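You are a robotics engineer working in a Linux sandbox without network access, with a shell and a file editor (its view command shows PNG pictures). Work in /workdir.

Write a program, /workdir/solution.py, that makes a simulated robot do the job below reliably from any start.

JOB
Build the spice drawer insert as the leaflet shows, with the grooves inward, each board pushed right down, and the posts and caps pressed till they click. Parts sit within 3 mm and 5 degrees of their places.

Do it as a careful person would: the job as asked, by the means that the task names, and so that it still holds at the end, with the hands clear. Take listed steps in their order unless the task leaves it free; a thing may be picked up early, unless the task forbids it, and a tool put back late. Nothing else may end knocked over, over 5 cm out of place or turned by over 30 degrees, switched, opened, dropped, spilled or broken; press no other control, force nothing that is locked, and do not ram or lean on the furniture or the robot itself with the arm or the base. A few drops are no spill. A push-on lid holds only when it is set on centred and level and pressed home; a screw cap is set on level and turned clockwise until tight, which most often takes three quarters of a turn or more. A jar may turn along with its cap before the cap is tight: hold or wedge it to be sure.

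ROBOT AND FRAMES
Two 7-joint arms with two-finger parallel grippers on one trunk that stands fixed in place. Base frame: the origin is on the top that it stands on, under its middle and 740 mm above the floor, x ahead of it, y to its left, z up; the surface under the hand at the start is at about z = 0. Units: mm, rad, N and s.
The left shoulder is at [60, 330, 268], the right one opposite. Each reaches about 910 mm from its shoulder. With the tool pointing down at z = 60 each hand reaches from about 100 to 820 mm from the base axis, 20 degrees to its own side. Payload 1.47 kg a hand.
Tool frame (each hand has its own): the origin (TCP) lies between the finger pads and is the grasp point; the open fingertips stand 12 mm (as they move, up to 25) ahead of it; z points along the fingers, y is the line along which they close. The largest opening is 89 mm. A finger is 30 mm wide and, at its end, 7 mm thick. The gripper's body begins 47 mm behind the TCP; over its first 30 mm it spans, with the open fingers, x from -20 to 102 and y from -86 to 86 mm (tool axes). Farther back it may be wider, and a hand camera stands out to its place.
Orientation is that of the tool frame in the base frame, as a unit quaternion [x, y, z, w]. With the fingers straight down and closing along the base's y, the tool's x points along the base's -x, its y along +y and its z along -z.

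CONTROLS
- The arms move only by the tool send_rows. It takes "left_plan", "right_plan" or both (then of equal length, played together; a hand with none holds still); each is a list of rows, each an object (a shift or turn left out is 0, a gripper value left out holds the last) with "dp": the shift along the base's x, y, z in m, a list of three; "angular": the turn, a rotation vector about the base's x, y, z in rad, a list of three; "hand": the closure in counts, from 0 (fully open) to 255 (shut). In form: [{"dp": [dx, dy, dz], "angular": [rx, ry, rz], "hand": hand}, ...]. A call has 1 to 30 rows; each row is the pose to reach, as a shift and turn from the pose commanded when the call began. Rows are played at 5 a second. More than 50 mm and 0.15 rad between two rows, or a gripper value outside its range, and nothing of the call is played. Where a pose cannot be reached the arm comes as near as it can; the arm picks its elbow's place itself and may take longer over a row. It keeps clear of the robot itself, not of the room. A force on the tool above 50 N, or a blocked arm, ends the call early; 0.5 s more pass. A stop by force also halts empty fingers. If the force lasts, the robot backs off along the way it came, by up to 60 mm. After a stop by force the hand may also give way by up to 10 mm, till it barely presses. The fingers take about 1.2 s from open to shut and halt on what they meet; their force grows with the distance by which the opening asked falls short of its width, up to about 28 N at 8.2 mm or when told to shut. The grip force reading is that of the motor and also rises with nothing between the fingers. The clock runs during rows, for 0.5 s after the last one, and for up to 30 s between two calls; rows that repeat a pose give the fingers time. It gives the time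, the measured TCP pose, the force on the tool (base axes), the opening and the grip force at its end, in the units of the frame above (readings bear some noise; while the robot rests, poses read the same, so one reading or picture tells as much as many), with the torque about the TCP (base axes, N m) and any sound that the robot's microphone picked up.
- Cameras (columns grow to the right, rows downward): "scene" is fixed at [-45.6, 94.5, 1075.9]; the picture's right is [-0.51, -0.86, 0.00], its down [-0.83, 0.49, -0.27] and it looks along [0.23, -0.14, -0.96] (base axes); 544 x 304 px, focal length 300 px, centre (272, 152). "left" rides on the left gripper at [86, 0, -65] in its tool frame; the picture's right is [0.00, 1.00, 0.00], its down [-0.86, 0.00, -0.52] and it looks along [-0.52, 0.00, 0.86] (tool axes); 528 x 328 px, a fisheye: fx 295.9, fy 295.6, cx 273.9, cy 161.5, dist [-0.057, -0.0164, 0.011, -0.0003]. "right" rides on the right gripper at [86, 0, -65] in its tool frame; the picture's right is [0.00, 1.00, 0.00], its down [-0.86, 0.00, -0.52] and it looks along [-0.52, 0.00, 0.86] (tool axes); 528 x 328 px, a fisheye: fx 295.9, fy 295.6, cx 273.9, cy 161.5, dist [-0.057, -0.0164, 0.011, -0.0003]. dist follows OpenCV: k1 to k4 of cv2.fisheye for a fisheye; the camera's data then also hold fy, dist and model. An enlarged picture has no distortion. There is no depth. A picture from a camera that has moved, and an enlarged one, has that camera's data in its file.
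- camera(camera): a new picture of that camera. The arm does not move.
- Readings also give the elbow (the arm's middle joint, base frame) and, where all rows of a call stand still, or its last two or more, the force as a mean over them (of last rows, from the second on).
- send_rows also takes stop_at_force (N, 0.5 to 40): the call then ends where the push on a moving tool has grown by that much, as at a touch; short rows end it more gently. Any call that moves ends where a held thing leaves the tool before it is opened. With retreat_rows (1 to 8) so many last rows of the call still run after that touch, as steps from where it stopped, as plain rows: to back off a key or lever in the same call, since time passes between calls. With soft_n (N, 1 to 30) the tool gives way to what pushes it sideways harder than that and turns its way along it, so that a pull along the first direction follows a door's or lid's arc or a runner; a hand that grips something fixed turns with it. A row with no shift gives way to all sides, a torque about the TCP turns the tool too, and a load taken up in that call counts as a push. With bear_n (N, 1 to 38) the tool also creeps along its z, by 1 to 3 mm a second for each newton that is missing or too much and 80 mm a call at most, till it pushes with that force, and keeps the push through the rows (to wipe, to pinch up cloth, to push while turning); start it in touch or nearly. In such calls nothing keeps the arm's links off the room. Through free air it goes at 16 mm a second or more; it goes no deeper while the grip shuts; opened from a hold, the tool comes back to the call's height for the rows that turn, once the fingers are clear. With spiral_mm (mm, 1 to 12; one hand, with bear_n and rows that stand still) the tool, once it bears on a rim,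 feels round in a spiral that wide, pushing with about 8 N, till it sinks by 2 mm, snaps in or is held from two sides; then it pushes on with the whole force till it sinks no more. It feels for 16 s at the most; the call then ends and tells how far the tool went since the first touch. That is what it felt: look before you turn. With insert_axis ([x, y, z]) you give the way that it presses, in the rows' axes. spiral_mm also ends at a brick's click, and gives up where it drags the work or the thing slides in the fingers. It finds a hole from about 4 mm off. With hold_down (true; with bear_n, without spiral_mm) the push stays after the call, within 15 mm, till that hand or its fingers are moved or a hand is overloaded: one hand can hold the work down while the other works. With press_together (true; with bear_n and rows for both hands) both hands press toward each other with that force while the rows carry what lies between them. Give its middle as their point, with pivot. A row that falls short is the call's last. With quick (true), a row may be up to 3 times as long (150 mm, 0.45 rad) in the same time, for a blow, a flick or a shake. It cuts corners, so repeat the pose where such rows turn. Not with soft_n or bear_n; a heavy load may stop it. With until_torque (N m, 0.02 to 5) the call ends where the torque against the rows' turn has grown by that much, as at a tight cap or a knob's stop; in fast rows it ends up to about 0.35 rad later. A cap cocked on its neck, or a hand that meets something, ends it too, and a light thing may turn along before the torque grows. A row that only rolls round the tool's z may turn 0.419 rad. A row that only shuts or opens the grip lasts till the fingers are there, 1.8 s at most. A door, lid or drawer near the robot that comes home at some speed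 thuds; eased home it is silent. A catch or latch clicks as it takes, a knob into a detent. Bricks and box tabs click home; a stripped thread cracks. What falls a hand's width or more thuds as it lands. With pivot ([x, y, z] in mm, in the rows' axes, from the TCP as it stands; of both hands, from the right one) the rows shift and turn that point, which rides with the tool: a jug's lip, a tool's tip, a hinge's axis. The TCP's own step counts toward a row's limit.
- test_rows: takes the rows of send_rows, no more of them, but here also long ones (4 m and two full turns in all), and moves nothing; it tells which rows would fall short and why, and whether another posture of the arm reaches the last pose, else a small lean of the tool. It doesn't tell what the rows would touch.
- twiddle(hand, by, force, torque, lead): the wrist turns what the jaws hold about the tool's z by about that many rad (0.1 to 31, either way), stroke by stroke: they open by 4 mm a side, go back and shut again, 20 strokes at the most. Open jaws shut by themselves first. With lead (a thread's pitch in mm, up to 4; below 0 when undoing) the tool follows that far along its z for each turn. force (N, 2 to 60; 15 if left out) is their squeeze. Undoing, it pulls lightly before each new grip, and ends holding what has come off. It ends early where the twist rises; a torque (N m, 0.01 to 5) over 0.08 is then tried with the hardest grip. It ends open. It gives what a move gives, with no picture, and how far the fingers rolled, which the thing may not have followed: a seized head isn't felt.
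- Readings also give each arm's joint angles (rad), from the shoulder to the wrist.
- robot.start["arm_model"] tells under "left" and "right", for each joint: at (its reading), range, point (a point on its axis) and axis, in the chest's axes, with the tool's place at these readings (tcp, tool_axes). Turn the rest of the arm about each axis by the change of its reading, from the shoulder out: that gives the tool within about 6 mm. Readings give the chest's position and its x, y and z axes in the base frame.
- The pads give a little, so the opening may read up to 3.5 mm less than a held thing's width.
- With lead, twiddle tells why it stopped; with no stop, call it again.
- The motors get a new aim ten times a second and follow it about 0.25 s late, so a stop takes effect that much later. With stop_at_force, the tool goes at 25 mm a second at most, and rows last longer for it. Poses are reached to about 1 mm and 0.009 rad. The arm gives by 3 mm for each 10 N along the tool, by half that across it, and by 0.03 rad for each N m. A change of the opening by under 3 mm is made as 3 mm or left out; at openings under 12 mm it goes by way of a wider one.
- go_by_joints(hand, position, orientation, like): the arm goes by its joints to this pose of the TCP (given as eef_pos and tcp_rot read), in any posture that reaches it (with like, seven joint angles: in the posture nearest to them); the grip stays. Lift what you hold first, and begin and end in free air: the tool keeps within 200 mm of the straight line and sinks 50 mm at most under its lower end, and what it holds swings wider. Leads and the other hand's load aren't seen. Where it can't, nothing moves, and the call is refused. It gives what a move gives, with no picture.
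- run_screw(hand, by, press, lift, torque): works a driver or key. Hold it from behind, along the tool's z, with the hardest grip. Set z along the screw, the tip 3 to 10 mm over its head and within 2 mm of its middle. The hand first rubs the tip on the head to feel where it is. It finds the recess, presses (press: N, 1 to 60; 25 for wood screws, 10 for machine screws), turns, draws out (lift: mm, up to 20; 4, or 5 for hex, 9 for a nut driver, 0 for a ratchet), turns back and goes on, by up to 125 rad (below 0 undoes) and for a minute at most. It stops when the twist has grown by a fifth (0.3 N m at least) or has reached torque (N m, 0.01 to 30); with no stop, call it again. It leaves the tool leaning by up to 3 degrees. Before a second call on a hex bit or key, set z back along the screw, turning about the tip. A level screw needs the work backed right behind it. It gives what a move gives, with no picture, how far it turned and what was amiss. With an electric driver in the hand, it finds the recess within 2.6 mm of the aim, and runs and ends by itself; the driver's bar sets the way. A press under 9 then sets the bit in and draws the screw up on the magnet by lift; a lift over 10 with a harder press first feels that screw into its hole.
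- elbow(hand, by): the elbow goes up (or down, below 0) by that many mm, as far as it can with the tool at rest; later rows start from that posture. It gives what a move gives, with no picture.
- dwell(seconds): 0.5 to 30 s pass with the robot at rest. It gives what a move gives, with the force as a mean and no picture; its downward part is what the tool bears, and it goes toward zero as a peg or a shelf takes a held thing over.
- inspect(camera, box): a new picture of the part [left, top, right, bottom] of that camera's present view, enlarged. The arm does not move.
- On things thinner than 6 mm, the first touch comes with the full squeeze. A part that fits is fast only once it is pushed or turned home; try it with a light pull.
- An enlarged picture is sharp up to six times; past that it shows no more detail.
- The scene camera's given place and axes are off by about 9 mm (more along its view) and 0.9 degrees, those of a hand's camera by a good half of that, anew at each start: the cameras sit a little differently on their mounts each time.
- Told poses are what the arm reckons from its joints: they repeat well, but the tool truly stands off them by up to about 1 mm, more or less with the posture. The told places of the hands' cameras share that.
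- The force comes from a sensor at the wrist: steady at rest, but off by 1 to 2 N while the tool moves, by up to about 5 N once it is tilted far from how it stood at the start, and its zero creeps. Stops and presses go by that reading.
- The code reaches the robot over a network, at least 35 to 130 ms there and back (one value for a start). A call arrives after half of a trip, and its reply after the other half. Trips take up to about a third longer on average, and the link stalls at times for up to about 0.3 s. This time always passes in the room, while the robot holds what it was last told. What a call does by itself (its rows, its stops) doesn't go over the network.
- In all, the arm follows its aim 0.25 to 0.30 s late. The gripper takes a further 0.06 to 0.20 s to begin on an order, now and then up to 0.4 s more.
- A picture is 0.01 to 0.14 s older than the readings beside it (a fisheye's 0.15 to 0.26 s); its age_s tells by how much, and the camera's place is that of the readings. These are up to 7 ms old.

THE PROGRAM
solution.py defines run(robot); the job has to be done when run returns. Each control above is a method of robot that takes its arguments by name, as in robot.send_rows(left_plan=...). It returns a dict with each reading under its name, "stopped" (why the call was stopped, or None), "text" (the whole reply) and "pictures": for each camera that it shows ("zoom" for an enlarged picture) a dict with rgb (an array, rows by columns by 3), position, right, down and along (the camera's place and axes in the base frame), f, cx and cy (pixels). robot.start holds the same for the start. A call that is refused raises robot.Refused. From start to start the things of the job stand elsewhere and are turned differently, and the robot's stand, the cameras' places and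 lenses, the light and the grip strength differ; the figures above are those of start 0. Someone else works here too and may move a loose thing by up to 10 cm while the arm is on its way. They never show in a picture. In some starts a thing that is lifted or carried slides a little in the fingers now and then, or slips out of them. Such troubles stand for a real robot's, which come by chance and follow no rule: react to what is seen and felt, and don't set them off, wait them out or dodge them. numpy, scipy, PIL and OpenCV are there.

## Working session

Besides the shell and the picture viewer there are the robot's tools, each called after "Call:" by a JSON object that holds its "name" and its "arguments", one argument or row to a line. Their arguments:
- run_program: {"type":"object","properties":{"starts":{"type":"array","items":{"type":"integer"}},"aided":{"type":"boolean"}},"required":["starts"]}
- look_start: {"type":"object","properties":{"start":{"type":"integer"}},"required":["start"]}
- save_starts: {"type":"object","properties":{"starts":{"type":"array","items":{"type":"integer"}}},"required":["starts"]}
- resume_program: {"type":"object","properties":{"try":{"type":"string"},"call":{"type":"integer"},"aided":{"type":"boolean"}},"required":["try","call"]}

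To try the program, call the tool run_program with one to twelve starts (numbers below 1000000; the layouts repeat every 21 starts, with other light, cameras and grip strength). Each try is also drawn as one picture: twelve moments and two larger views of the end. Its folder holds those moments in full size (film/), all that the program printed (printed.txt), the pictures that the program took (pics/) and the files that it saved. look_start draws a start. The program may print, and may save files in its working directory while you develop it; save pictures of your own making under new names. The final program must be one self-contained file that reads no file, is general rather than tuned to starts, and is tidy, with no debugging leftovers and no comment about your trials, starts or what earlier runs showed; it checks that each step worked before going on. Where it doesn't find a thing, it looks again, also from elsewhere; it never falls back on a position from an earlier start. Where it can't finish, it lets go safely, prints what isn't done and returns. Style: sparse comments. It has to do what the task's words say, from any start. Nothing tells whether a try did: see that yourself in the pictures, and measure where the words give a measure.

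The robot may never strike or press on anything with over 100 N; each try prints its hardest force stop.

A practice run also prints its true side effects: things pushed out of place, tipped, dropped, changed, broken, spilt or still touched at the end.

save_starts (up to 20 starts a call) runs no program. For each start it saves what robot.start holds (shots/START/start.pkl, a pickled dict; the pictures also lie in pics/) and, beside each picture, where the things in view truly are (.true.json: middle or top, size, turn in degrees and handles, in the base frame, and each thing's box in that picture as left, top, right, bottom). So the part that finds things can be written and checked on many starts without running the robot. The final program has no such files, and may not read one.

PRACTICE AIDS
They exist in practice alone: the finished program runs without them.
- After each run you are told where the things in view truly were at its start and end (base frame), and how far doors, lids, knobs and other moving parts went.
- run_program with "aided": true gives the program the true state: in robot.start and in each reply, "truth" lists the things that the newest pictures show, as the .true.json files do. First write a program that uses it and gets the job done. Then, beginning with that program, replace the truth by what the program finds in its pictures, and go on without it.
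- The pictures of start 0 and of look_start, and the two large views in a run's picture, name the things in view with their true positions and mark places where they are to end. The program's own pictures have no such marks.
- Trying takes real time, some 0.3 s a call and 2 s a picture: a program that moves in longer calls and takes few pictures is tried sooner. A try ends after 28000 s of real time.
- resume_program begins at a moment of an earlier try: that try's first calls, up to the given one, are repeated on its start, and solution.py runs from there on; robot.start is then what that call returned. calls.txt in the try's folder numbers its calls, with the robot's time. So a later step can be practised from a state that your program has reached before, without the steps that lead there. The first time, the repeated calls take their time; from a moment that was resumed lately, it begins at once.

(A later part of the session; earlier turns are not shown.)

```bash
cd /workdir && cat src/d_arm.py src/e_room.py
```

```text
# ---------------------------------------------------------------- arms

class Arm:
    """One arm: keeps track of the commanded pose and turns paths into rows."""

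    def __init__(self, robot, name):
        self.robot, self.name = robot, name
        self.side = 1 if name == 'left' else -1
        self.shoulder = np.add(robot.start['chest position'], robot.start['arm_model'][name]['point'][0])
        self.camera = Camera()
        self.offset, self.looks = np.zeros(6), 0
        self.tare = np.zeros(3)
        self.load, self.parked, self.clicked = None, False, False
        self.read(robot.start)
        self.aim = self.pose

    def read(self, reply):
        key = self.name + '_'
        self.reading = frame(reply[key + 'eef_pos'], Rotation.from_quat(reply[key + 'tcp_rot']).as_matrix())
        self.pose = nudged(self.reading, self.offset)
        self.force = np.array(reply[key + 'ft_force'], float) - self.tare
        self.torque = np.array(reply[key + 'wrist_torque'], float)
        self.width = float(reply[key + 'grip_width'])
        self.joints = np.array(reply[key + 'joint angles'], float)
        self.elbow = np.array(reply[key + 'elbow'], float)
        self.clicked |= 'snap' in reply['text']
        self.resting = False

    def rows(self, poses, hand=None):
        rows = []
        for T in poses:
            d, w = gap(self.aim, T)
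            rows.append({'dp': (d / 1000).tolist(), 'angular': w.tolist()})
            if hand is not None:
                rows[-1]['hand'] = round(float(np.clip((88.7 - hand) / 0.3495, 0, 255)))
        return {self.name + '_plan': rows}

    def send(self, poses, hand=None, **options):
        """Plays one call; returns whether it ended at a touch that was asked for."""
        try:
            reply = self.robot.send_rows(**self.rows(poses, hand), **options)
        except self.robot.Refused as why:
            raise Trouble(f'a move was refused: {why}') from None
        self.read(reply)
        stop = reply['stopped'] or ''
        short = 'out of reach' in reply['text']
        self.aim = self.pose if stop or short or 'bear_n' in options else poses[-1]
        if self.load and ('left the tool' in stop or self.width < self.load.kind.width / 3):
            name, self.load = self.load.kind.name, None
            raise Lost(f'a {name} slipped out of the fingers')
        if 'left the tool' in stop:
            return self.follow(poses[-1:], 14, hand=hand)
        if short:
            raise Short(f'the {self.name} arm fell short')
        if stop and 'as much as was asked' not in stop:
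            raise Trouble(stop)
        return bool(stop)

    def follow(self, path, step=36.0, turn=0.14, hand=None, **options):
        """Moves along straight lines through the poses; True where a touch ended it."""
        poses = fill([self.aim] + list(path), step, turn) or [self.aim]
        for chunk in np.array_split(np.arange(len(poses)), -(-len(poses) // 22)):
            if self.send([poses[k] for k in chunk], hand, **options):
                return True
        d, w = gap(self.aim, self.pose)
        if norm(self.force) < 3:
            self.aim = blend(self.aim, self.pose, 1.0 if norm(d) > 2.5 or norm(w) > 0.02 else 0.25)
        return False

    def reaches(self, path, hand=None):
        """True if the arm can follow the path, False if it cannot take its last pose at all, else None."""
        try:
            text = self.robot.test_rows(**self.rows(path, hand))['text']
        except self.robot.Refused:
            return None
        return True if 'every row is in reach' in text else False if 'no clear posture' in text else None

    def points(self, T, opening):
        """Points on the hand and on the ring where the forearm may end: on the shoulder's side, unless the tool leans far."""
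        inward = np.cross(np.cross((0, 0, 1), apply(T, (0, 0, -247)) - self.shoulder), T[:3, 2]) @ T[:3, :3]
        ring = RING[(RING[:, :2] @ inward[:2] > -10 * norm(inward)) | (RING @ T[2, :3] < 247 * -T[2, 2] - 75)]
        return apply(T, np.r_[hand_points(round(opening)), ring])

    def rise(self, height):
        with contextlib.suppress(Short):
            self.follow([moved(self.aim, dz=height)], 14)

    def open_to(self, width):
        self.send([self.aim], hand=width)

    def shut(self):
        self.send([self.aim], hand=-1)

    def jump(self, T, like):
        """Goes by the joints to a pose in free air, in the posture nearest to the given one."""
        try:
            reply = self.robot.go_by_joints(hand=self.name, position=T[:3, 3].tolist(), like=list(like),
                                            orientation=Rotation.from_matrix(T[:3, :3]).as_quat().tolist())
        except self.robot.Refused:
            return False
        self.read(reply)
        self.aim = self.pose
        return not reply['stopped']

    def rest(self):
        if not self.resting:
            self.read(self.robot.dwell(seconds=0.5))
            self.resting = True

    def look(self):
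        """A picture at rest; it also ties the arm's readings to the frame in which the cameras are told."""
        self.rest()
        view = View(self.robot.camera(camera=self.name)['pictures'][self.name], self.camera, self.width)
        self.looks += 1
        change = (np.concatenate(gap(self.reading, view.tool)) - self.offset) / min(self.looks, 6)
        self.offset = self.offset + change
        self.pose, self.aim = view.tool, nudged(self.aim, change)
        return view

    def zoom(self, view, P, margin=8):
        """An enlarged picture of the part of the view that holds the points, or None."""
        uv = view.px(P)
        uv = uv[view.inside(uv, -margin)]
        if not len(uv):
            return None
        half = min(max(np.ptp(uv, axis=0).max() / 2 + margin, 36), 160)
        mid = np.clip((uv.min(0) + uv.max(0)) / 2, half, view.size - 1 - half)
        reply = self.robot.inspect(camera=self.name, box=[int(v) for v in (*(mid - half), *(mid + half))])
        return View(reply['pictures']['zoom'], self.camera, self.width)

    def bearing(self, T):
        """How far the wrist is turned from where the camera faces the shoulder, which is the end of its range."""
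        x, y = T[:2, 3] - self.shoulder[:2]
        return (wrist_angles(T)[0] - np.degrees(np.arctan2(y, x))) % 360

    def swing(self, A, B, delay=0.0):
        """Poses from A to B that keep off the arm's column and turn the wrist the way that its range allows.

        The delay is the share of the way, at each end, on which the tool doesn't turn.
        """
        angles, turn = wrist_angles(A), wrist_angles(B) - wrist_angles(A)
        (x0, y0), (x1, y1) = A[:2, 3] - self.shoulder[:2], B[:2, 3] - self.shoulder[:2]
        turn[0] = self.bearing(B) - self.bearing(A) + wrap(np.degrees(np.arctan2(y1, x1) - np.arctan2(y0, x0)))
        n = int(max(np.abs(turn).max() / 7 / (1 - 2 * delay), norm(B[:3, 3] - A[:3, 3]) / 30)) + 1
        poses = []
        for t in np.arange(1, n) / n:
            s = np.clip((t - delay) / (1 - 2 * delay), 0, 1)
            T = frame(blend(A, B, t)[:3, 3], wrist(*(angles + s * turn)))
            poses.append(self.outward(T, min(250, self.radius(A) + 10 * n * t, self.radius(B) + 10 * n * (1 - t))))
        return [A] + poses + [B]

    def radius(self, T):
        """How far the nearer of fingertips and wrist is from the column."""
        return norm(apply(T, ((0, 0, TIP), (0, 0, -247)))[:, :2] - self.shoulder[:2]).min()

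    def outward(self, T, radius):
        out = apply(T, (0, 0, -100))[:2] - self.shoulder[:2]
        return moved(T, *(out / norm(out) * max(0, radius - self.radius(T))))

    def strain(self, T):
        """A cost for how awkward the pose is; infinite where it is plainly out of reach."""
        out = apply(T, (0, 0, -247)) - self.shoulder
        twisted = abs(self.bearing(T) - 180)
        if norm(out) > 725 or norm(out[:2]) < 130 or twisted > 168:
            return np.inf
        return 0.5 * (twisted / 90) ** 3 + max(0, norm(out) - 620) / 25 + max(0, 260 - norm(out[:2])) / 40

    def wound(self):
        return bool((np.abs(self.joints[:5:2]) > (2.4, 1.75, 1.75)).any())

    def lift_elbow(self):
        if self.elbow[2] < 400:
            self.read(self.robot.elbow(hand=self.name, by=300))


# ---------------------------------------------------------------- room to move

ROOM = (-320, 960, -1000, 800)
TABLE = (-70, 650, -770, 405)
POLE, WALL, TALL = (-15, 0), -790.0, 900.0
MARGINS = (2, 6, 12)


def floor_map(views, kind, P):
    """The highest value that any of the views shows at each point, and which points show at all."""
    values = np.array([np.where(view.shows(P, 3), view.sample(view[kind], view.px(P)), -1) for view in views]).max(0)
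    return np.maximum(values, 0).astype(np.float32), values >= 0


def spot_leaflet(views, base):
    """The frame in the middle of the foot of the leaflet's stand, with x pointing behind it, or None."""
    T = None
    for res, yaws in ((6.0, np.arange(-60, 61, 4)), (3.0, np.arange(-3, 3.5, 0.75))):
        P = grid((0, 800, -800, 440) if T is None else around(T, 260), res, 2.0)
        table, seen = floor_map(views, 'table', P)
        seen &= ~within(base, P, 156, 116) & (np.abs(P[..., 0] - 300) < 350)
        cores = [rect(res, 70, res, y) for y in (-140, 0, 140)] + [rect(25, 200, 25)]
        rims = [rect(1.5 * res, 210, -1.5 * res)] + [rect(20, res, 20, s * (210 + res)) for s in (1, -1)]
        found = match(1 - table, seen, P, cores, rims, yaws + (0 if T is None else yaw_of(T)), 50)
        if not found:
            return T
        T = found[0][1]
    return T


def ground_heights(arms, views=(), base=None):
    """Heights of the wall, the robot's feet and, as far as the views show them, the racks and the leaflet's stand."""
    P = grid(ROOM, 2.0, 0.0)
    heights = np.zeros(P.shape[:2], np.float32)
    if views:
        Q = grid(TABLE, 4.0, 5.0) + (1, 1, 0)
        racks = (floor_map(views, 'table', Q)[0] < 0.5) & (floor_map(views, 'wood', Q)[0] > 0.5) & ~within(base, Q, 156, 116)
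        racks = cv2.morphologyEx(racks.repeat(2, 0).repeat(2, 1).astype(np.uint8), cv2.MORPH_OPEN, np.ones((3, 3)))
        heights[(TABLE[2] - ROOM[2]) // 2:, (TABLE[0] - ROOM[0]) // 2:][:racks.shape[0], :racks.shape[1]] = 20 * racks
        leaflet = spot_leaflet(views, base)
        if leaflet is not None:
            under = within(leaflet @ frame((97, 0, 0)), P, 99, 214)
            heights[under] = np.clip(12 + 1.75 * apply(inv(leaflet), P[under])[:, 0], 10, 268)
    for arm in arms:
        heights[norm(P[..., :2] - arm.shoulder[:2]) < 63] = 180
    heights[norm(P[..., :2] - POLE) < 52] = 90
    heights[(norm(P[..., :2] - POLE) < 24) | (P[..., 1] < WALL)] = TALL
    return heights


class Relief:
    """The heights of all that stands on the table, widened by each of the margins."""

    def __init__(self, ground, boxes):
        tops, level = np.zeros_like(ground), [np.abs(T[2, :3]).max() > 0.999 for T, _ in boxes]
        for P in sorted((skin([b], 1000) for b in itertools.compress(boxes, level)), key=lambda P: P[:, 2].max()):
            hull = cv2.convexHull(np.round(8 * (P[:, :2] - ROOM[::2])).astype(np.int32))
            cv2.fillConvexPoly(tops, hull, P[:, 2].max(), shift=4)
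        for P in (skin([b], 1.4) for b, is_level in zip(boxes, level) if not is_level):
            np.maximum.at(tops, self.cells(P, tops), P[:, 2])
        heights = np.maximum(ground, tops)
        self.maps = {m: cv2.dilate(heights, cv2.getStructuringElement(cv2.MORPH_ELLIPSE, (m + 1, m + 1))) for m in MARGINS}

    @staticmethod
    def cells(P, heights):
        return tuple(np.clip(np.round((P[:, 1::-1] - ROOM[2::-2]) / 2).astype(int), 0, np.array(heights.shape) - 1).T)

    def depths(self, P, margin):
        """How far each point would have to rise to be clear."""
        return self.maps[margin][self.cells(P, self.maps[margin])] - P[:, 2]

    def depth(self, P, margin):
        return float(self.depths(P, margin).max())

    def crowding(self, P):
        """A cost for how tight the place of the points is; infinite where they don't fit."""
        return next((cost for margin, cost in zip(MARGINS[::-1], (0, 0.5, 3)) if self.depth(P, margin) < -0.5), np.inf)

    def over(self, poses, points):
        """The poses, raised so that the points of each pass over all that lies between, or None."""
        depths = np.array([[self.depth(P, margin) for margin in (12, 2)] for P in points])
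        depths[:2] *= depths[:2] < (np.inf, 300)
        z = [T[2, 3] for T in poses] + np.maximum(np.where(depths[:, 0] < 300, *depths.T) + 15, 0)
        z = np.maximum(z, np.maximum(np.r_[z[1:], 0], np.r_[0, z[:-1]]) - 10)
        z = np.minimum(np.maximum.accumulate(z), np.maximum.accumulate(z[::-1])[::-1])
        return [at_height(T, height) for T, height in zip(poses, z)] + poses[-1:] if z.max() < 480 else None
```

```bash
cd /workdir && sed -n 1,300p src/f_job.py
```

```text
# ---------------------------------------------------------------- the bench

OPEN, SAG, HOVER = 89, 12, 60
POSTURE = (0, -0.4, 0, 2.0, 0, 1.5, -1.57)
SURVEY = {'right': [((310, -180, 440), -90, 24), ((335, 75, 370), -90, 24), ((300, -445, 350), -90, 24),
                    ((440, -510, 400), -100, 8), ((140, -590, 400), -160, 24)],
          'left': [((150, 160, 420), 70, 24), ((440, 190, 420), 90, 24)]}
CALIBRATION = {'right': [((70, -90, 300), -60, 30), ((-60, -10, 290), -25, 0), ((0, 130, 300), -90, 0),
                         ((0, 80, 230), -100, 35), ((110, 0, 260), -175, 0), ((60, 20, 210), -100, 35)],
               'left': [((-40, 110, 300), 20, 20), ((0, 60, 240), 90, 35), ((-20, 130, 300), -90, 0),
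                        ((90, 20, 280), 170, 10)]}


class Bench:
    """Knows where things are, and moves the hands among them."""

    def __init__(self, robot):
        self.arms = self.left, self.right = Arm(robot, 'left'), Arm(robot, 'right')
        self.ground = ground_heights(self.arms)
        self.base, self.loose, self.fitted = None, [], []

    def boxes(self, base=None):
        base = self.base if base is None else base
        boxes = [b for thing in self.loose for b in posed(thing.pose, thing.kind.body)]
        return boxes + [b for thing in self.fitted for b in posed(base @ thing.pose, thing.kind.body)]

    def relief(self):
        return Relief(self.ground, self.boxes() + ([] if self.base is None else posed(self.base, BASE_BODY)))

    def go(self, arm, T, hand=None):
        """Takes a hand, with what it holds, over everything to the pose."""
        self.park(self.arms[arm is self.left])
        if not self.travel(arm, T, hand):
            self.home(arm)
            if not self.travel(arm, T, hand):
                raise Trouble('there is no clear way')

    def above(self, arm, T, height, hand, least):
        """Takes a hand over the pose: to the height and opening that are wished, or else to those that were tested."""
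        self.park(self.arms[arm is self.left])
        if not self.travel(arm, moved(T, dz=height), hand):
            self.go(arm, moved(T, dz=HOVER), least)

    def travel(self, arm, T, hand=None, relief=None):
        path = self.way(arm, T, max(arm.width, hand or 0), arm.load, relief or self.relief())
        if not path:
            return False
        arm.parked = False
        try:
            arm.follow(path, hand=hand)
        except Short:
            return False
        arm.lift_elbow()
        return True

    def way(self, arm, T, opening, load, relief, lead=(), then=()):
        """A clear path to the pose that the arm can follow, between a lead and a sequel if they are given, or None."""
        A = lead[-1] if lead else arm.aim
        load = skin(posed(load.pose, load.kind.body), 6) if load else np.zeros((0, 3))
        wide = [at_height(arm.outward(Q, 340), max(Q[2, 3], 200)) for Q in (A, T)]
        for via, delay in (([], 0), (wide, 0), ([], 0.3), (wide, 0.4)):
            poses = [Q for a, b in zip([A] + via, via + [T]) for Q in arm.swing(a, b, delay)]
            path = relief.over(poses, [np.r_[arm.points(Q, opening), apply(moved(Q, dz=-SAG), load)] for Q in poses])
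            if path:
                verdict = arm.reaches([*lead, *thinned(path, 30 - len(lead) - len(then)), *then], opening)
                if verdict is not None:
                    return path if verdict else None
        return None

    def approach(self, arm, T, opening, load, relief, lead=()):
        """A few poses that lead over to the pose, down to it and up again, or None if the arm has no leeway there."""
        inward = (arm.shoulder - T[:3, 3]) * (1, 1, 0)
        then = [moved(T, *(4 * inward / norm(inward) - (0, 0, 2))), moved(T, dz=HOVER)]
        path = self.way(arm, then[-1], opening, load, relief, lead, then)
        return path and thinned(path, 10) + then

    def home(self, arm):
        """Takes the arm to its usual posture, high above the table."""
        T = frame((330, 330 * arm.side, 360), wrist(90 * arm.side))
        if not self.travel(arm, T):
            arm.rise(360 - arm.aim[2, 3])
        arm.parked = False
        arm.jump(T, POSTURE)

    def park(self, arm):
        if not arm.parked:
            T = frame((290, 510 * arm.side, 330), wrist(130 * arm.side))
            if not self.travel(arm, T) or arm.wound():
                self.home(arm)
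                self.travel(arm, T)
            arm.parked = True

    def wake(self):
        for arm in self.arms:
            x, y, _ = arm.pose[:3, 3]
            arm.follow([frame((min(x, 380), y, 370), arm.pose[:3, :3])], 45, hand=OPEN)
        for arm in self.arms:
            arm.jump(frame((330, 330 * arm.side, 350), wrist(90 * arm.side)), POSTURE)

    def visit(self, arm, T, relief):
        """Takes the hand to the pose if it can be there."""
        hand = None if arm.load else OPEN
        return arm.strain(T) + relief.crowding(arm.points(T, OPEN)) < np.inf and self.travel(arm, T, hand, relief)

    def tour(self, arm, poses):
        """Pictures from those of the poses that the arm can take."""
        views, relief = [], self.relief()
        self.park(self.arms[arm is self.left])
        if arm.wound():
            self.home(arm)
        for T in poses:
            if self.visit(arm, T, relief):
                views.append(arm.look())
            else:
                log('skipped view', T[:3, 3], relief.crowding(arm.points(T, OPEN)))
        return views

    def survey(self, turn=0):
        return [view for arm in (self.left, self.right) for view in self.tour(
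            arm, [eye_pose(eye, yaw + turn, lean) for eye, yaw, lean in SURVEY[arm.name]])]

    def get_to_know(self, turn):
        """Finds the base, learns how the cameras sit, maps the table and finds the parts."""
        views = self.survey(turn)
        self.base = next((T for T in map(spot_base, views[2:] + views[:2]) if T is not None), None)
        if self.base is None:
            raise Lost('the base was not found')
        self.ground, self.loose = ground_heights(self.arms, views, self.base), []
        for arm in (self.left, self.right):
            poses = [eye_pose(self.base[:3, 3] + offset, yaw, lean) for offset, yaw, lean in CALIBRATION[arm.name]]
            more = self.tour(arm, poses)
            base, share = fit(more, BASE_EDGES, self.base, (0, 1, 2, 5), (14, 11, 8, 5, 3, 2, 1.2, 1.2), camera=arm.camera)
            log('cal', arm.name, len(more), base[:3, 3], round(yaw_of(base), 2), round(share, 2), arm.camera.mount)
            if share < 0.85 or len(more) < 3:
                arm.camera.mount = np.zeros(6)
                raise Lost('the base did not show clearly')
            self.base = base
        self.ground = ground_heights(self.arms, views, self.base)
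        self.note(views)
        log('loose', sorted(collections.Counter(t.kind.name + t.kind.__class__.__name__[0] for t in self.loose).items()))

    def take_stock(self, turn):
        """Looks over the table again for the base and, if the hands are empty, for the loose parts."""
        views = self.survey(turn)
        self.find_base(views)
        if not any(arm.load for arm in self.arms):
            self.note(views)
        log('loose', sorted(collections.Counter(t.kind.name + t.kind.__class__.__name__[0] for t in self.loose).items()))

    def find_base(self, views):
        views = [view for view in views if view.camera is self.right.camera]
        guesses, found = [self.base] + [T for T in map(spot_base, views) if T is not None], []
        for T in guesses:
            T = at_height(T, self.base[2, 3]) @ flat(0, 0, 180 * (abs(wrap(yaw_of(T) - yaw_of(self.base))) > 90))
            for reaches in ((12, 8, 5), (5, 3, 2, 1.2)):
                T, share = fit(views, BASE_EDGES, T, LEVEL, reaches, self.boxes(T))
            found.append((share, T))
            if share > 0.85:
                break
        share, T = max(found, key=lambda f: f[0])
        log('base', gap(self.base, T)[0], round(yaw_of(T) - yaw_of(self.base), 1), [round(f[0], 2) for f in found])
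        if share < 0.6:
            raise Lost('the base was not found')
        self.base = T

    def floor(self, kind, T):
        """The height of what a post or cap rests on there."""
        if within(self.base, T[:3, 3], 150, 110):
            return self.base[2, 3]
        return 1.0 if kind is STANDING and self.ground_at(T, 16) > 0 else 0.0

    def ground_at(self, T, reach):
        (x, y), n = np.round((T[:2, 3] - ROOM[::2]) / 2).astype(int), reach // 2
        return self.ground[y - n:y + n + 1, x - n:x + n + 1].max()

    def note(self, views):
        """Lists the loose parts anew; boards that are found in their old places come first."""
        found, known = [], [b for thing in self.fitted for b in posed(self.base @ thing.pose, thing.kind.body)]
        wanted = collections.Counter(kind.name for kind, _ in STEPS[len(self.fitted):])
        for view in views:
            x, y, _ = view.eye
            area = max(x - 260, TABLE[0]), min(x + 260, TABLE[1]), max(y - 240, TABLE[2]), min(y + 240, TABLE[3])
            for thing in self.loose:
                T = thing.kind.measure(view, thing.pose) if thing.kind in BOARDS else None
                if T is not None and near(T, thing.pose, 3, 2):
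                    found.append((4, thing))
            found += [(2 + thing.kind.length / 1000 - norm(thing.pose[:2, 3] - (x, y)) / 10000, thing)
                      for thing in spot_boards(view, area, self.base, known, [kind for kind in BOARDS if wanted[kind.name]])]
            for kind in (LYING, STANDING, CAP):
                found += [(score - norm(T[:2, 3] - (x, y)) / 1000, Thing(kind, at_height(T, self.floor(kind, T))))
                          for score, T in kind.spot(view, area) if not hidden(view.eye, apply(T, (0, 0, kind.top)), known, 3)]
        self.loose = []
        for _, thing in sorted(found, key=lambda f: -f[0]):
            taken = known + [b for other in self.loose for b in posed(other.pose, other.kind.body)]
            P = skin(posed(thing.pose, [(B, half * 0.7) for B, half in thing.kind.body]), 8)
            if (wanted[thing.kind.name] > 0 or thing.kind not in BOARDS) and self.ground_at(thing.pose, 8) <= 20 and not any(
                    within(B, P, half[0] + 3, half[1] + 3).any() for B, half in taken):
                wanted[thing.kind.name] -= 1
                self.loose.append(thing)

    def track(self, arm, view):
        """Measures the base anew, if enough of it is in view; False where it is not in its place."""
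        blockers = self.boxes() + (posed(view.tool @ arm.load.pose, arm.load.kind.body) if arm.load else [])
        if len(find_edges(view, BASE_EDGES, self.base, 1, blockers)[0]) < 30:
            log('track: not in view')
            return True
        base, share = fit([view], BASE_EDGES, self.base, LEVEL, (6, 3, 1.5, 1), blockers)
        log('track', gap(self.base, base)[0], round(yaw_of(base) - yaw_of(self.base), 2), round(share, 2))
        if share > 0.45:
            self.base = base
        return share > 0.45

    def examine(self, arm, kind, T):
        """The pose of a part that is expected about there, or None."""
        view = arm.look()
        if kind in BOARDS:
            return kind.measure(view, T)
        zoom = arm.zoom(view, kind.corners(T, 8))
        if zoom is None:
            return None
        turns = tuple(yaw_of(T) + np.arange(-12, 13, 4)) if kind is not CAP else (yaw_of(T),)
        starts = [Q for _, Q in kind.spot(zoom, around(T, 65), T[2, 3], 1, 1.0, turns) if norm(gap(T, Q)[0]) < 12]
        seen = next((Q for Q in (kind.measure(zoom, Q) for Q in starts + [T]) if Q is not None), None)
        log('examine', kind.name, len(starts), None if seen is None else (gap(T, seen)[0], round(wrap(yaw_of(seen) - yaw_of(T)), 1)), data=(kind.__class__.__name__, T, seen))
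        return seen


# ---------------------------------------------------------------- a board into its grooves

RIM, STRIDE = 55.5, 2.4
ALONG, ACROSS, SKEW, DEPTH, DIP = np.eye(5)


class Entry:
    """Feels a tipped board into its grooves, one end after the other.

    A state tells where the first end's lower corner is (along, across, below the rim) and how the other one differs.
    """

    def __init__(self, arm, goal):
        self.arm, self.size = arm, np.array([arm.load.kind.length / 2, 0, -arm.load.kind.height])
        self.state = -12 * (DEPTH + DIP)
        for yaw in (0, 180):
            self.held = arm.load.pose @ flat(0, 0, yaw)
            self.seat = goal @ self.held
            if arm.reaches([self.tool(self.state), self.tool(6 * DEPTH - 12 * DIP)]):
                break
        self.move(self.state)
        self.force, self.torque = arm.force, arm.torque

    def tool(self, state):
        along, across, skew, depth, dip = state
        R = Rotation.from_rotvec((0, -dip / 2 / self.size[0], -skew / 2 / self.size[0])).as_matrix()
        return self.seat @ frame(self.size + (along, across, RIM - depth), R) @ frame(-self.size) @ inv(self.held)

    def move(self, *states):
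        self.state = states[-1]
        self.arm.send([self.tool(state) for state in states + states[-1:]])

    def bears(self, end):
        """The upward force on the first (1) or the other (-1) end."""
        other = self.held[:3, 3] + self.held[:3, :3] @ (self.size * (-end, 1, 1))
        moment = self.arm.torque - self.torque - np.cross(self.arm.pose[:3, :3] @ other / 1000, self.arm.force - self.force)
        return -end * moment @ self.seat[:3, 1] * 500 / self.size[0]

    def probe(self, end, aside, down, strides):
        """Lowers an end by so many strides, trying further places to the sides as long as it comes to rest."""
        for shift in (0, 1, -2, 3, -4, 5, -6, 7, -8):
            if shift:
                lifted = self.state - 6 * down
                self.move(lifted, lifted + shift * aside, lifted + shift * aside, self.state + shift * aside)
            while self.bears(end) < 1.3:
                if strides == 0:
                    log('probe', end, self.state)
                    return True
                self.move(self.state + STRIDE * down)
                strides -= 1
            log('rests', end, self.state, round(self.bears(end), 1), round(self.bears(-end), 1))
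            strides = max(strides, 1)
        return False

    def abut(self):
        """Slides the first end up to its groove's floor and eases it off again."""
        while (self.force - self.arm.force) @ self.seat[:3, 0] < 1.5:
            if self.state @ ALONG > 5.5:
                raise Trouble('a board found no groove')
            self.move(self.state + 1.2 * ALONG)
        log('abut', self.state, (self.force - self.arm.force) @ self.seat[:3, :3])
        self.move(self.state - (1.2 if self.arm.load.kind.grooves else 2.4) * ALONG)

    def run(self):
        """Gives the tool's goal once both ends are in."""
        along = -1.2
        for _ in range(3):
            self.move(self.state - 12 * DEPTH, along * ALONG - 12 * (DEPTH + DIP), along * ALONG - 6 * DEPTH - 12 * DIP)
            if not self.probe(1, ACROSS, DEPTH, 5):
                along -= 2.4
                continue
            if self.bears(-1) > 1.3:
                break
```

```bash
cd /workdir && sed -n 300,700p src/f_job.py
```

```text
                break
            self.abut()
            if self.probe(-1, SKEW, DIP, 5):
                return self.tool(self.state * (ALONG + ACROSS + SKEW) + RIM * DEPTH)
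            along = self.state @ ALONG + 2
        raise Trouble('a board did not enter its grooves')


# ---------------------------------------------------------------- the job

STEPS = ([(STANDING, flat(x, y, 0, -11)) for x, y in SOCKETS]
         + [(LONG_SIDE, flat(0, y, 180 * (y > 0), 55)) for y in (95, -95)]
         + [(SHORT_SIDE, flat(x, 0, 90 * np.sign(x), 55)) for x in (135, -135)]
         + [(LONG_DIVIDER, flat(0, y, 0, 50)) for y in (31.7, -31.7)]
         + [(SHORT_DIVIDER, flat(x, 0, 90, 50)) for x in (0, 67.5, -67.5)]
         + [(CAP, flat(x, y, 0, 56)) for x, y in SOCKETS])

TURNS = (None, 0, 0, 20, -20, 10, -10, 0)

Choice = collections.namedtuple('Choice', 'cost tool part tag')


class Job(Bench):
    """Takes the parts to their seats, one by one."""

    def __init__(self, robot):
        super().__init__(robot)
        self.tried, self.ready, self.settled = collections.Counter(), False, np.eye(4)

    def busy(self):
        return next((arm for arm in self.arms if arm.load), None)

    def ranked(self, arm, relief, items, grip, opening):
        """The items, (cost, pose of the part, tag), at which the hand fits, the cheapest first."""
        choices = [Choice(cost + arm.strain(T @ grip), T @ grip, T, tag) for cost, T, tag in items]
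        choices = [c._replace(cost=c.cost + relief.crowding(arm.points(c.tool, opening))) for c in choices if c.cost < np.inf]
        return sorted((c for c in choices if c.cost < np.inf), key=lambda c: c.cost)

    def plan(self, things, targets):
        """The arm, the thing and the grasp with which it is best taken to one of the targets, or None."""
        relief, kind, options, leads = self.relief(), things[0].kind, [], {}
        sources = [(thing.doubt, thing.pose @ turn, thing) for thing in things for turn in kind.turns]
        for arm, grasp in itertools.product(self.arms, kind.grasps):
            picks = self.ranked(arm, relief, sources, grasp.pose, grasp.opening)
            cost = grasp.cost + kind.hands[arm.name] + 3 * self.tried[arm, grasp.pose.tobytes()]
            options.append((cost, arm, grasp, picks, picks and self.ranked(arm, relief, targets, grasp.pose, grasp.width + 9)))
        for _ in range(80):
            options = [option for option in options if option[3] and option[4]]
            if not options:
                break
            _c, arm, grasp, picks, places = min(options, key=lambda o: o[0] + o[3][0].cost + o[4][0].cost)
            self.park(self.arms[arm is self.left])
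            if arm.wound():
                self.home(arm)
            key = picks[0].tool.tobytes() + arm.aim.tobytes()
            if key not in leads:
                leads[key] = self.approach(arm, picks[0].tool, grasp.opening, None, relief)
            if not leads[key]:
                del picks[0]
            elif not self.approach(arm, places[0].tool, grasp.width + 9, Thing(kind, inv(grasp.pose)), relief, leads[key]):
                del places[0]
            else:
                thing = picks[0].tag
                thing.pose = picks[0].part
                log('plan', arm.name, kind.name, _, np.round([_c, picks[0].cost, places[0].cost], 1), np.round(picks[0].tool[:2, 3]), np.round(wrist_angles(picks[0].tool)), np.round(wrist_angles(places[0].tool)))
                return arm, thing, grasp
        return None

    def pick(self, kind, targets):
        """Lifts a part of the kind so that it can be brought to one of the targets; gives the arm."""
        if self.busy():
            return self.busy()
        things = [thing for thing in self.loose if thing.kind is kind]
        for _ in range(8):
            choice = self.plan(things, targets) if things else None
            if choice is None:
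                raise Lost(f'no {kind.name} can be taken')
            arm, thing, grasp = choice
            T = thing.pose @ grasp.pose
            yaw, lean, _ = wrist_angles(T)
            self.tried[arm, grasp.pose.tobytes()] += 1
            if kind is not LYING or lean > 0 or not self.visit(arm, view_pose(thing.pose[:3, 3], 190, yaw, 10), self.relief()):
                self.above(arm, T, 105 if kind in BOARDS else 70, OPEN, grasp.opening)
            expected, seen = thing.pose, self.examine(arm, kind, thing.pose)
            if seen is None:
                raise Lost(f'a {kind.name} is not where it was')
            thing.pose = seen
            T = seen @ grasp.pose
            if not near(seen, expected, 8, 12):
                self.tried[arm, grasp.pose.tobytes()] -= 1
            elif self.approach(arm, T, grasp.opening, None, self.relief()):
                break
        else:
            raise Lost(f'a {kind.name} does not show clearly')
        arm.open_to(grasp.opening)
        if not near(arm.aim, T, 120, 15):
            self.go(arm, moved(T, dz=HOVER))
        arm.follow([moved(T, dz=42)])
        arm.follow([T], 5, stop_at_force=6)
        if not near(arm.pose, T, 3, 2):
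            raise Lost(f'the fingers met something on the way to a {kind.name}')
        off = inv(arm.pose) @ T
        arm.shut()
        log('grip', kind.name, arm.width, off[:3, 3], arm.force)
        if not -4.5 < arm.width - grasp.width < 1.5:
            raise Lost(f'the fingers did not close on a {kind.name}')
        self.loose.remove(thing)
        arm.load = Thing(kind, frame(off[:3, 3] * (1, 0, 1)) @ inv(grasp.pose))
        self.tried[arm, grasp.pose.tobytes()] -= 1
        arm.follow([moved(arm.aim, dz=30)], 8)
        return arm

    def hover(self, arm, targets, grip, opening, height, hand=None):
        """Takes the hand to a height above the target that suits best, and gives that choice."""
        relief = self.relief()
        self.park(self.arms[arm is self.left])
        for _ in range(2):
            for choice in self.ranked(arm, relief, targets, grip, opening)[:16]:
                if self.approach(arm, choice.tool, opening, arm.load, relief):
                    self.above(arm, choice.tool, height, hand, hand)
                    arm.clicked = False
                    return choice
            self.home(arm)
        raise Trouble(f'the {arm.name} hand cannot get to its place')

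    def bring(self, arm, targets, height):
        return self.hover(arm, targets, inv(arm.load.pose), arm.width + 9, height).tag

    def seats(self, kind, seat):
        return [(0, self.base @ seat @ turn, seat @ turn) for turn in kind.turns]

    def spots(self, kind, near_to, count):
        """Free places for a part, on the cork or else on the table, each in twelve turns."""
        relief, body = self.relief(), skin([(B, half + (18, 18, 0)) for B, half in kind.body], 8) + (0, 0, 2)
        cork = [self.base @ flat(x, y) for y in (0, 45, -45) for x in (0, 50, -50, 85, -85)]
        table = sorted((flat(x, y) for x in range(180, 520, 55) for y in range(-650, 330, 55)), key=lambda T: norm(gap(T, near_to)[0]))
        poses = (T @ flat(0, 0, yaw) @ kind.rest for T in cork + table for yaw in range(0, 360, 30))
        return list(itertools.islice((T for T in poses if relief.depth(apply(T, body), 2) < 0), count))

    def align(self, arm, seat, height):
        """Brings the load to a height above its seat, going by what the camera shows; gives the tool's final goal."""
        for _ in range(3):
            view, load = arm.look(), arm.load
            if not self.track(arm, view):
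                raise Lost('the base is not where it was')
            if load.kind in BOARDS:
                T, share = fit([view], load.kind.held, view.tool @ load.pose, LEVEL, (3, 1.5, 0.8, 0.5))
                log('in hand', *gap(load.pose, inv(view.tool) @ T) * np.array([[1], [1000]]), round(share, 2), data=(load.kind.name, load.pose))
                if share > 0.6:
                    load.pose = inv(view.tool) @ T
            load.doubt = 1
            goal = self.base @ seat @ inv(load.pose)
            d, w = gap(arm.pose, moved(goal, dz=height))
            log('align', d, 1000 * w)
            if np.abs(d).max() > 3:
                arm.follow([at_height(goal, arm.aim[2, 3])], 15)
                if arm.follow([moved(goal, dz=height)], 5, stop_at_force=3):
                    raise Trouble(f'a {load.kind.name} met something above its seat')
                continue
            step = np.r_[d, w] * (np.abs(np.r_[d, w]) > (0.75, 0.75, 3, 0.007, 0.007, 0.0055))
            if not step.any():
                break
            arm.send([nudged(arm.aim, step)])
        return moved(arm.aim, dz=goal[2, 3] - arm.pose[2, 3])

    def lower(self, arm, goal, force):
        """Goes down toward the goal until something resists; gives the height that is left."""
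        arm.follow([moved(goal, dz=-2)], 5, stop_at_force=force)
        log('lower', round(arm.pose[2, 3] - goal[2, 3], 1), arm.force, arm.torque, arm.clicked)
        return arm.pose[2, 3] - goal[2, 3]

    def sink(self, arm, goal):
        """Lowers a post or a cap to its catch, rubbing it round in growing circles while it rests on the rim."""
        kind = arm.load.kind
        for radius, start in itertools.product((1.2, 2.2, 3.4, 4.6), (0, 180)):
            height = self.lower(arm, goal, 5)
            if height < kind.rim - 3.5 or arm.clicked:
                return
            if height > kind.rim + 3:
                break
            goal = at_height(arm.aim, goal[2, 3]) if radius + start == 1.2 else goal
            middle = at_height(goal, arm.pose[2, 3] - 3)
            arm.send([middle] + [moved(middle, *(rot('z', start + a) @ (radius, 0, 0))) for a in range(0, 361, 30)] + [middle])
            log('rub', radius, round(middle[2, 3] + 3 - arm.pose[2, 3], 1), arm.force)
        raise Trouble(f'a {kind.name} did not go in')

    def press(self, arm, force, lowest):
        """Presses down in steps, up to the force or a click."""
        for _ in range(16):
            if arm.clicked or arm.force[2] > force - 2 or arm.pose[2, 3] < lowest:
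                break
            arm.send([moved(arm.aim, dz=-float(np.clip((force - arm.force[2]) / 4, 1.2, 2.2)))])
            log('press', round(arm.pose[2, 3], 1), arm.force, arm.clicked)

    def release(self, arm):
        arm.load = None
        if arm.force[2] > 8:
            arm.send([moved(arm.aim, dz=(arm.force[2] - 4) / 5)])
        arm.open_to(min(arm.width + 9.5, OPEN))
        arm.rise(70)

    def put_down(self, arm, targets=None):
        """Sets the load down on one of the targets, or as it is on a free place close by."""
        kind = arm.load.kind
        targets = targets or [(k / 12, T, Thing(kind, T)) for k, T in enumerate(self.spots(kind, arm.pose, 72))]
        choice = self.hover(arm, targets, inv(arm.load.pose), arm.width + 9, 45)
        height = self.lower(arm, moved(choice.tool, dz=-4), 2.5)
        if height > 44:
            raise Trouble(f'a {kind.name} met something on its way down')
        self.loose.append(choice.tag)
        self.release(arm)

    def stand_post(self):
        """Lifts a lying post and stands it on the base's cork, or lays it there if the hand cannot turn it up."""
        targets = [(k / 50, T @ LYING.upright, Thing(STANDING, T)) for k, T in enumerate(self.spots(STANDING, self.base, 36))]
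        targets += [(20, T, Thing(LYING, T)) for T in self.spots(LYING, self.base, 12)]
        self.put_down(self.pick(LYING, targets), targets)

    def level(self, arm):
        """Rests a board on a flat place, which levels it in the fingers and tells how far it has slid down in them."""
        spots = self.spots(arm.load.kind, arm.pose, 72)
        choice = self.hover(arm, [(k / 12, T, None) for k, T in enumerate(spots)], inv(arm.load.pose), arm.width + 9, 45)
        self.lower(arm, moved(choice.tool, dz=-6), 7)
        self.press(arm, 12, choice.tool[2, 3] - 8)
        if arm.force[2] < 5:
            raise Trouble('a board did not come to rest')
        T = arm.pose @ arm.load.pose
        log('levelled', round(T[2, 3] - choice.part[2, 3], 1))
        arm.load = Thing(arm.load.kind, inv(arm.pose) @ flat(T[0, 3], T[1, 3], yaw_of(T), choice.part[2, 3]))
        arm.rise(20)

    def fit_board(self, kind, seat):
        arm = self.pick(kind, self.seats(kind, seat))
        if arm.load.doubt:
            self.level(arm)
        seat = self.bring(arm, self.seats(kind, seat), 95)
        goal = self.align(arm, seat, 70)
        goal = Entry(arm, goal).run()
        heights = [RIM]
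        while heights[-1] > 1.5 and (len(heights) < 3 or heights[-3] - heights[-1] > 2):
            heights.append(self.lower(arm, at_height(arm.aim, goal[2, 3]) if heights[1:] else goal, 8))
        self.press(arm, 14, goal[2, 3] - 4)
        height = arm.pose[2, 3] - goal[2, 3]
        if height > 18:
            raise Trouble(f'a {kind.name} stuck on its way down')
        self.fitted.append(Thing(kind, seat, doubt=abs(height) > 1.2 or arm.force[2] < 8))
        self.release(arm)

    def fit_small(self, kind, seat):
        """Presses a post into its socket, or a cap onto its post."""
        arm = self.busy()
        if arm and arm.load.doubt:
            self.put_down(arm)
        for _ in range(4):
            if kind is STANDING and not any(thing and thing.kind is kind for thing in self.loose + [arm.load for arm in self.arms]):
                self.stand_post()
        arm = self.pick(kind, self.seats(kind, seat))
        seat = self.bring(arm, self.seats(kind, seat), kind.rim + 45)
        goal = self.align(arm, seat, kind.rim + 4)
        self.sink(arm, goal)
        self.press(arm, 40, goal[2, 3] - kind.give)
        if not arm.clicked and arm.force[2] < 5:
            raise Lost(f'a {kind.name} found no seat')
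        self.fitted.append(Thing(kind, seat, doubt=not arm.clicked))
        self.release(arm)

    def press_home(self, thing):
        """Presses a part that may not be home with the shut fingertips, which also feel how high it stands."""
        arm, T, board = self.right, self.base @ thing.pose, thing.kind in BOARDS
        top = apply(T, skin(thing.kind.body, 1000))[:, 2].max()
        tips = [(abs(lean) / 4, frame((T[0, 3], T[1, 3], top), wrist(yaw, lean)), None)
                for yaw in range(0, 360, 15) for lean in (0, 10, -10, 20, -20)]
        goal = self.hover(arm, tips, frame((0, 0, -TIP - 8)), 0, 35, 0).tool
        arm.shut()
        goal = frame((T[0, 3], T[1, 3], top) - TIP * goal[:3, 2], goal[:3, :3])
        goal = moved(goal, dz=top - apply(goal, skin(finger_boxes(0), 1000))[:, 2].min())
        self.lower(arm, goal, 5)
        self.press(arm, 22 if board else 47, goal[2, 3] - 4)
        height, force = arm.pose[2, 3] - goal[2, 3], arm.force[2]
        log('home', thing.kind.name, round(height, 1), force, arm.clicked)
        arm.rise(60)
        thing.doubt = not arm.clicked and not (abs(height) < 2.5 and force > (18 if board else 42))
        if height < -3:
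            self.fitted.remove(thing)
            raise Lost(f'a {thing.kind.name} is not on its seat')
        if thing.doubt:
            raise Trouble(f'a {thing.kind.name} is not home')

    def make_room(self):
        """Slides the base a little where a corner lies too close to the arm's column."""
        arm, relief = self.right, Relief(self.ground, [b for thing in self.loose for b in posed(thing.pose, thing.kind.body)])
        rim = skin([box((-150, -110, 6), (150, 110, 6))], 5)
        rim = rim[~within(np.eye(4), rim, 149, 109)]

        def worth(T):
            room = norm(apply(T, np.c_[SOCKETS, np.zeros(4)])[:, :2] - arm.shoulder[:2]).min()
            return min(room, 150) - 0.1 * norm(gap(self.base, T)[0]) - 0.3 * abs(wrap(yaw_of(T) - yaw_of(self.base)))

        poses = [moved(self.base @ flat(0, 0, yaw), dx, dy) for yaw in range(-18, 19, 3)
                 for dx in range(-36, 37, 4) for dy in range(-36, 37, 4) if np.hypot(dx, dy) <= 36]
        for T in sorted(poses, key=worth, reverse=True):
            if worth(T) < worth(self.base) + 10:
                return
            if relief.depth(apply(T, rim), 6) < 0 and relief.depth(apply(T, rim * (1, 1, 2)), 12) < 0 and all(
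                    relief.depth(apply(blend(self.base, T, t), rim), 2) < 0 for t in (0.5, 0.75)):
                break
        log('slide', round(worth(self.base)), round(worth(T)), gap(self.base, T))
        hands = [frame(self.base[:3, 3] + (0, 0, tip_reach(OPEN)), wrist(yaw)) for yaw in range(-180, 180, 30)]
        relief = self.relief()
        hand = min(hands, key=lambda H: sum(arm.strain(Q) + relief.crowding(arm.points(moved(Q, dz=3), OPEN)) for Q in (H, T @ inv(self.base) @ H)))
        self.go(arm, moved(hand, dz=12), OPEN)
        self.lower(arm, moved(hand, dz=-3), 3)
        arm.send([arm.aim] * 3, bear_n=20)
        arm.follow([T @ inv(self.base) @ arm.aim], 4, 0.03, bear_n=20)
        self.base = self.settled = T
        arm.follow([moved(arm.aim, dz=30)], 8)
        self.find_base(self.tour(arm, [view_pose(T[:3, 3], 330, -100, 24)]))
        log('slid', gap(T, self.base), round(worth(self.base)))

    def withdraw(self):
        """Lifts the hands out of whatever they were doing."""
        for arm in self.arms:
            if not arm.parked:
                if not arm.load:
                    arm.open_to(min(arm.width + 10, OPEN))
                arm.rise(np.clip(170 - arm.aim[2, 3], 5, 90))

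    def persist(self, action):
        """Does the action, and after a setback looks round as need be and does it again."""
        lost = False
        for turn in TURNS:
            try:
                if turn is not None:
                    self.withdraw()
                    if lost:
                        self.take_stock(turn)
                return action(turn or 0)
            except Trouble as why:
                print('setback:', why)
                log('SETBACK', why)
                trouble, lost = why, isinstance(why, Lost) and self.ready
        raise trouble

    def step(self):
        if self.fitted and self.fitted[-1].doubt:
            self.press_home(self.fitted[-1])
        elif len(self.fitted) < len(STEPS):
            if len(self.fitted) < 8 and not self.busy() and not near(self.base, self.settled, 15, 5):
                self.settled = self.base
                self.make_room()
            kind, seat = STEPS[len(self.fitted)]
            (self.fit_board if kind in BOARDS else self.fit_small)(kind, seat)

    def build(self):
        if not self.ready:
            self.wake()
            self.persist(self.get_to_know)
        self.ready = True
        for _ in range(3 * len(STEPS)):
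            self.tried.clear()
            self.persist(lambda _: self.step())

    def finish(self):
        """Sets down what is still held, takes the hands away and says what is left to do."""
        for action in (self.withdraw, lambda: self.busy() and self.put_down(self.busy()),
                       lambda: self.park(self.left), lambda: self.park(self.right)):
            with contextlib.suppress(Trouble):
                action()
        left = collections.Counter(kind.name for kind, _ in STEPS[sum(not thing.doubt for thing in self.fitted):])
        print('not fitted: ' + ', '.join(f'{n} x {name}' for name, n in left.items()) if left else 'the insert is built')


def run(robot):
    job = Job(robot)
    try:
        job.build()
    except Trouble as why:
        print('gave up:', why)
        log('TROUBLE', why)
    job.finish()
```

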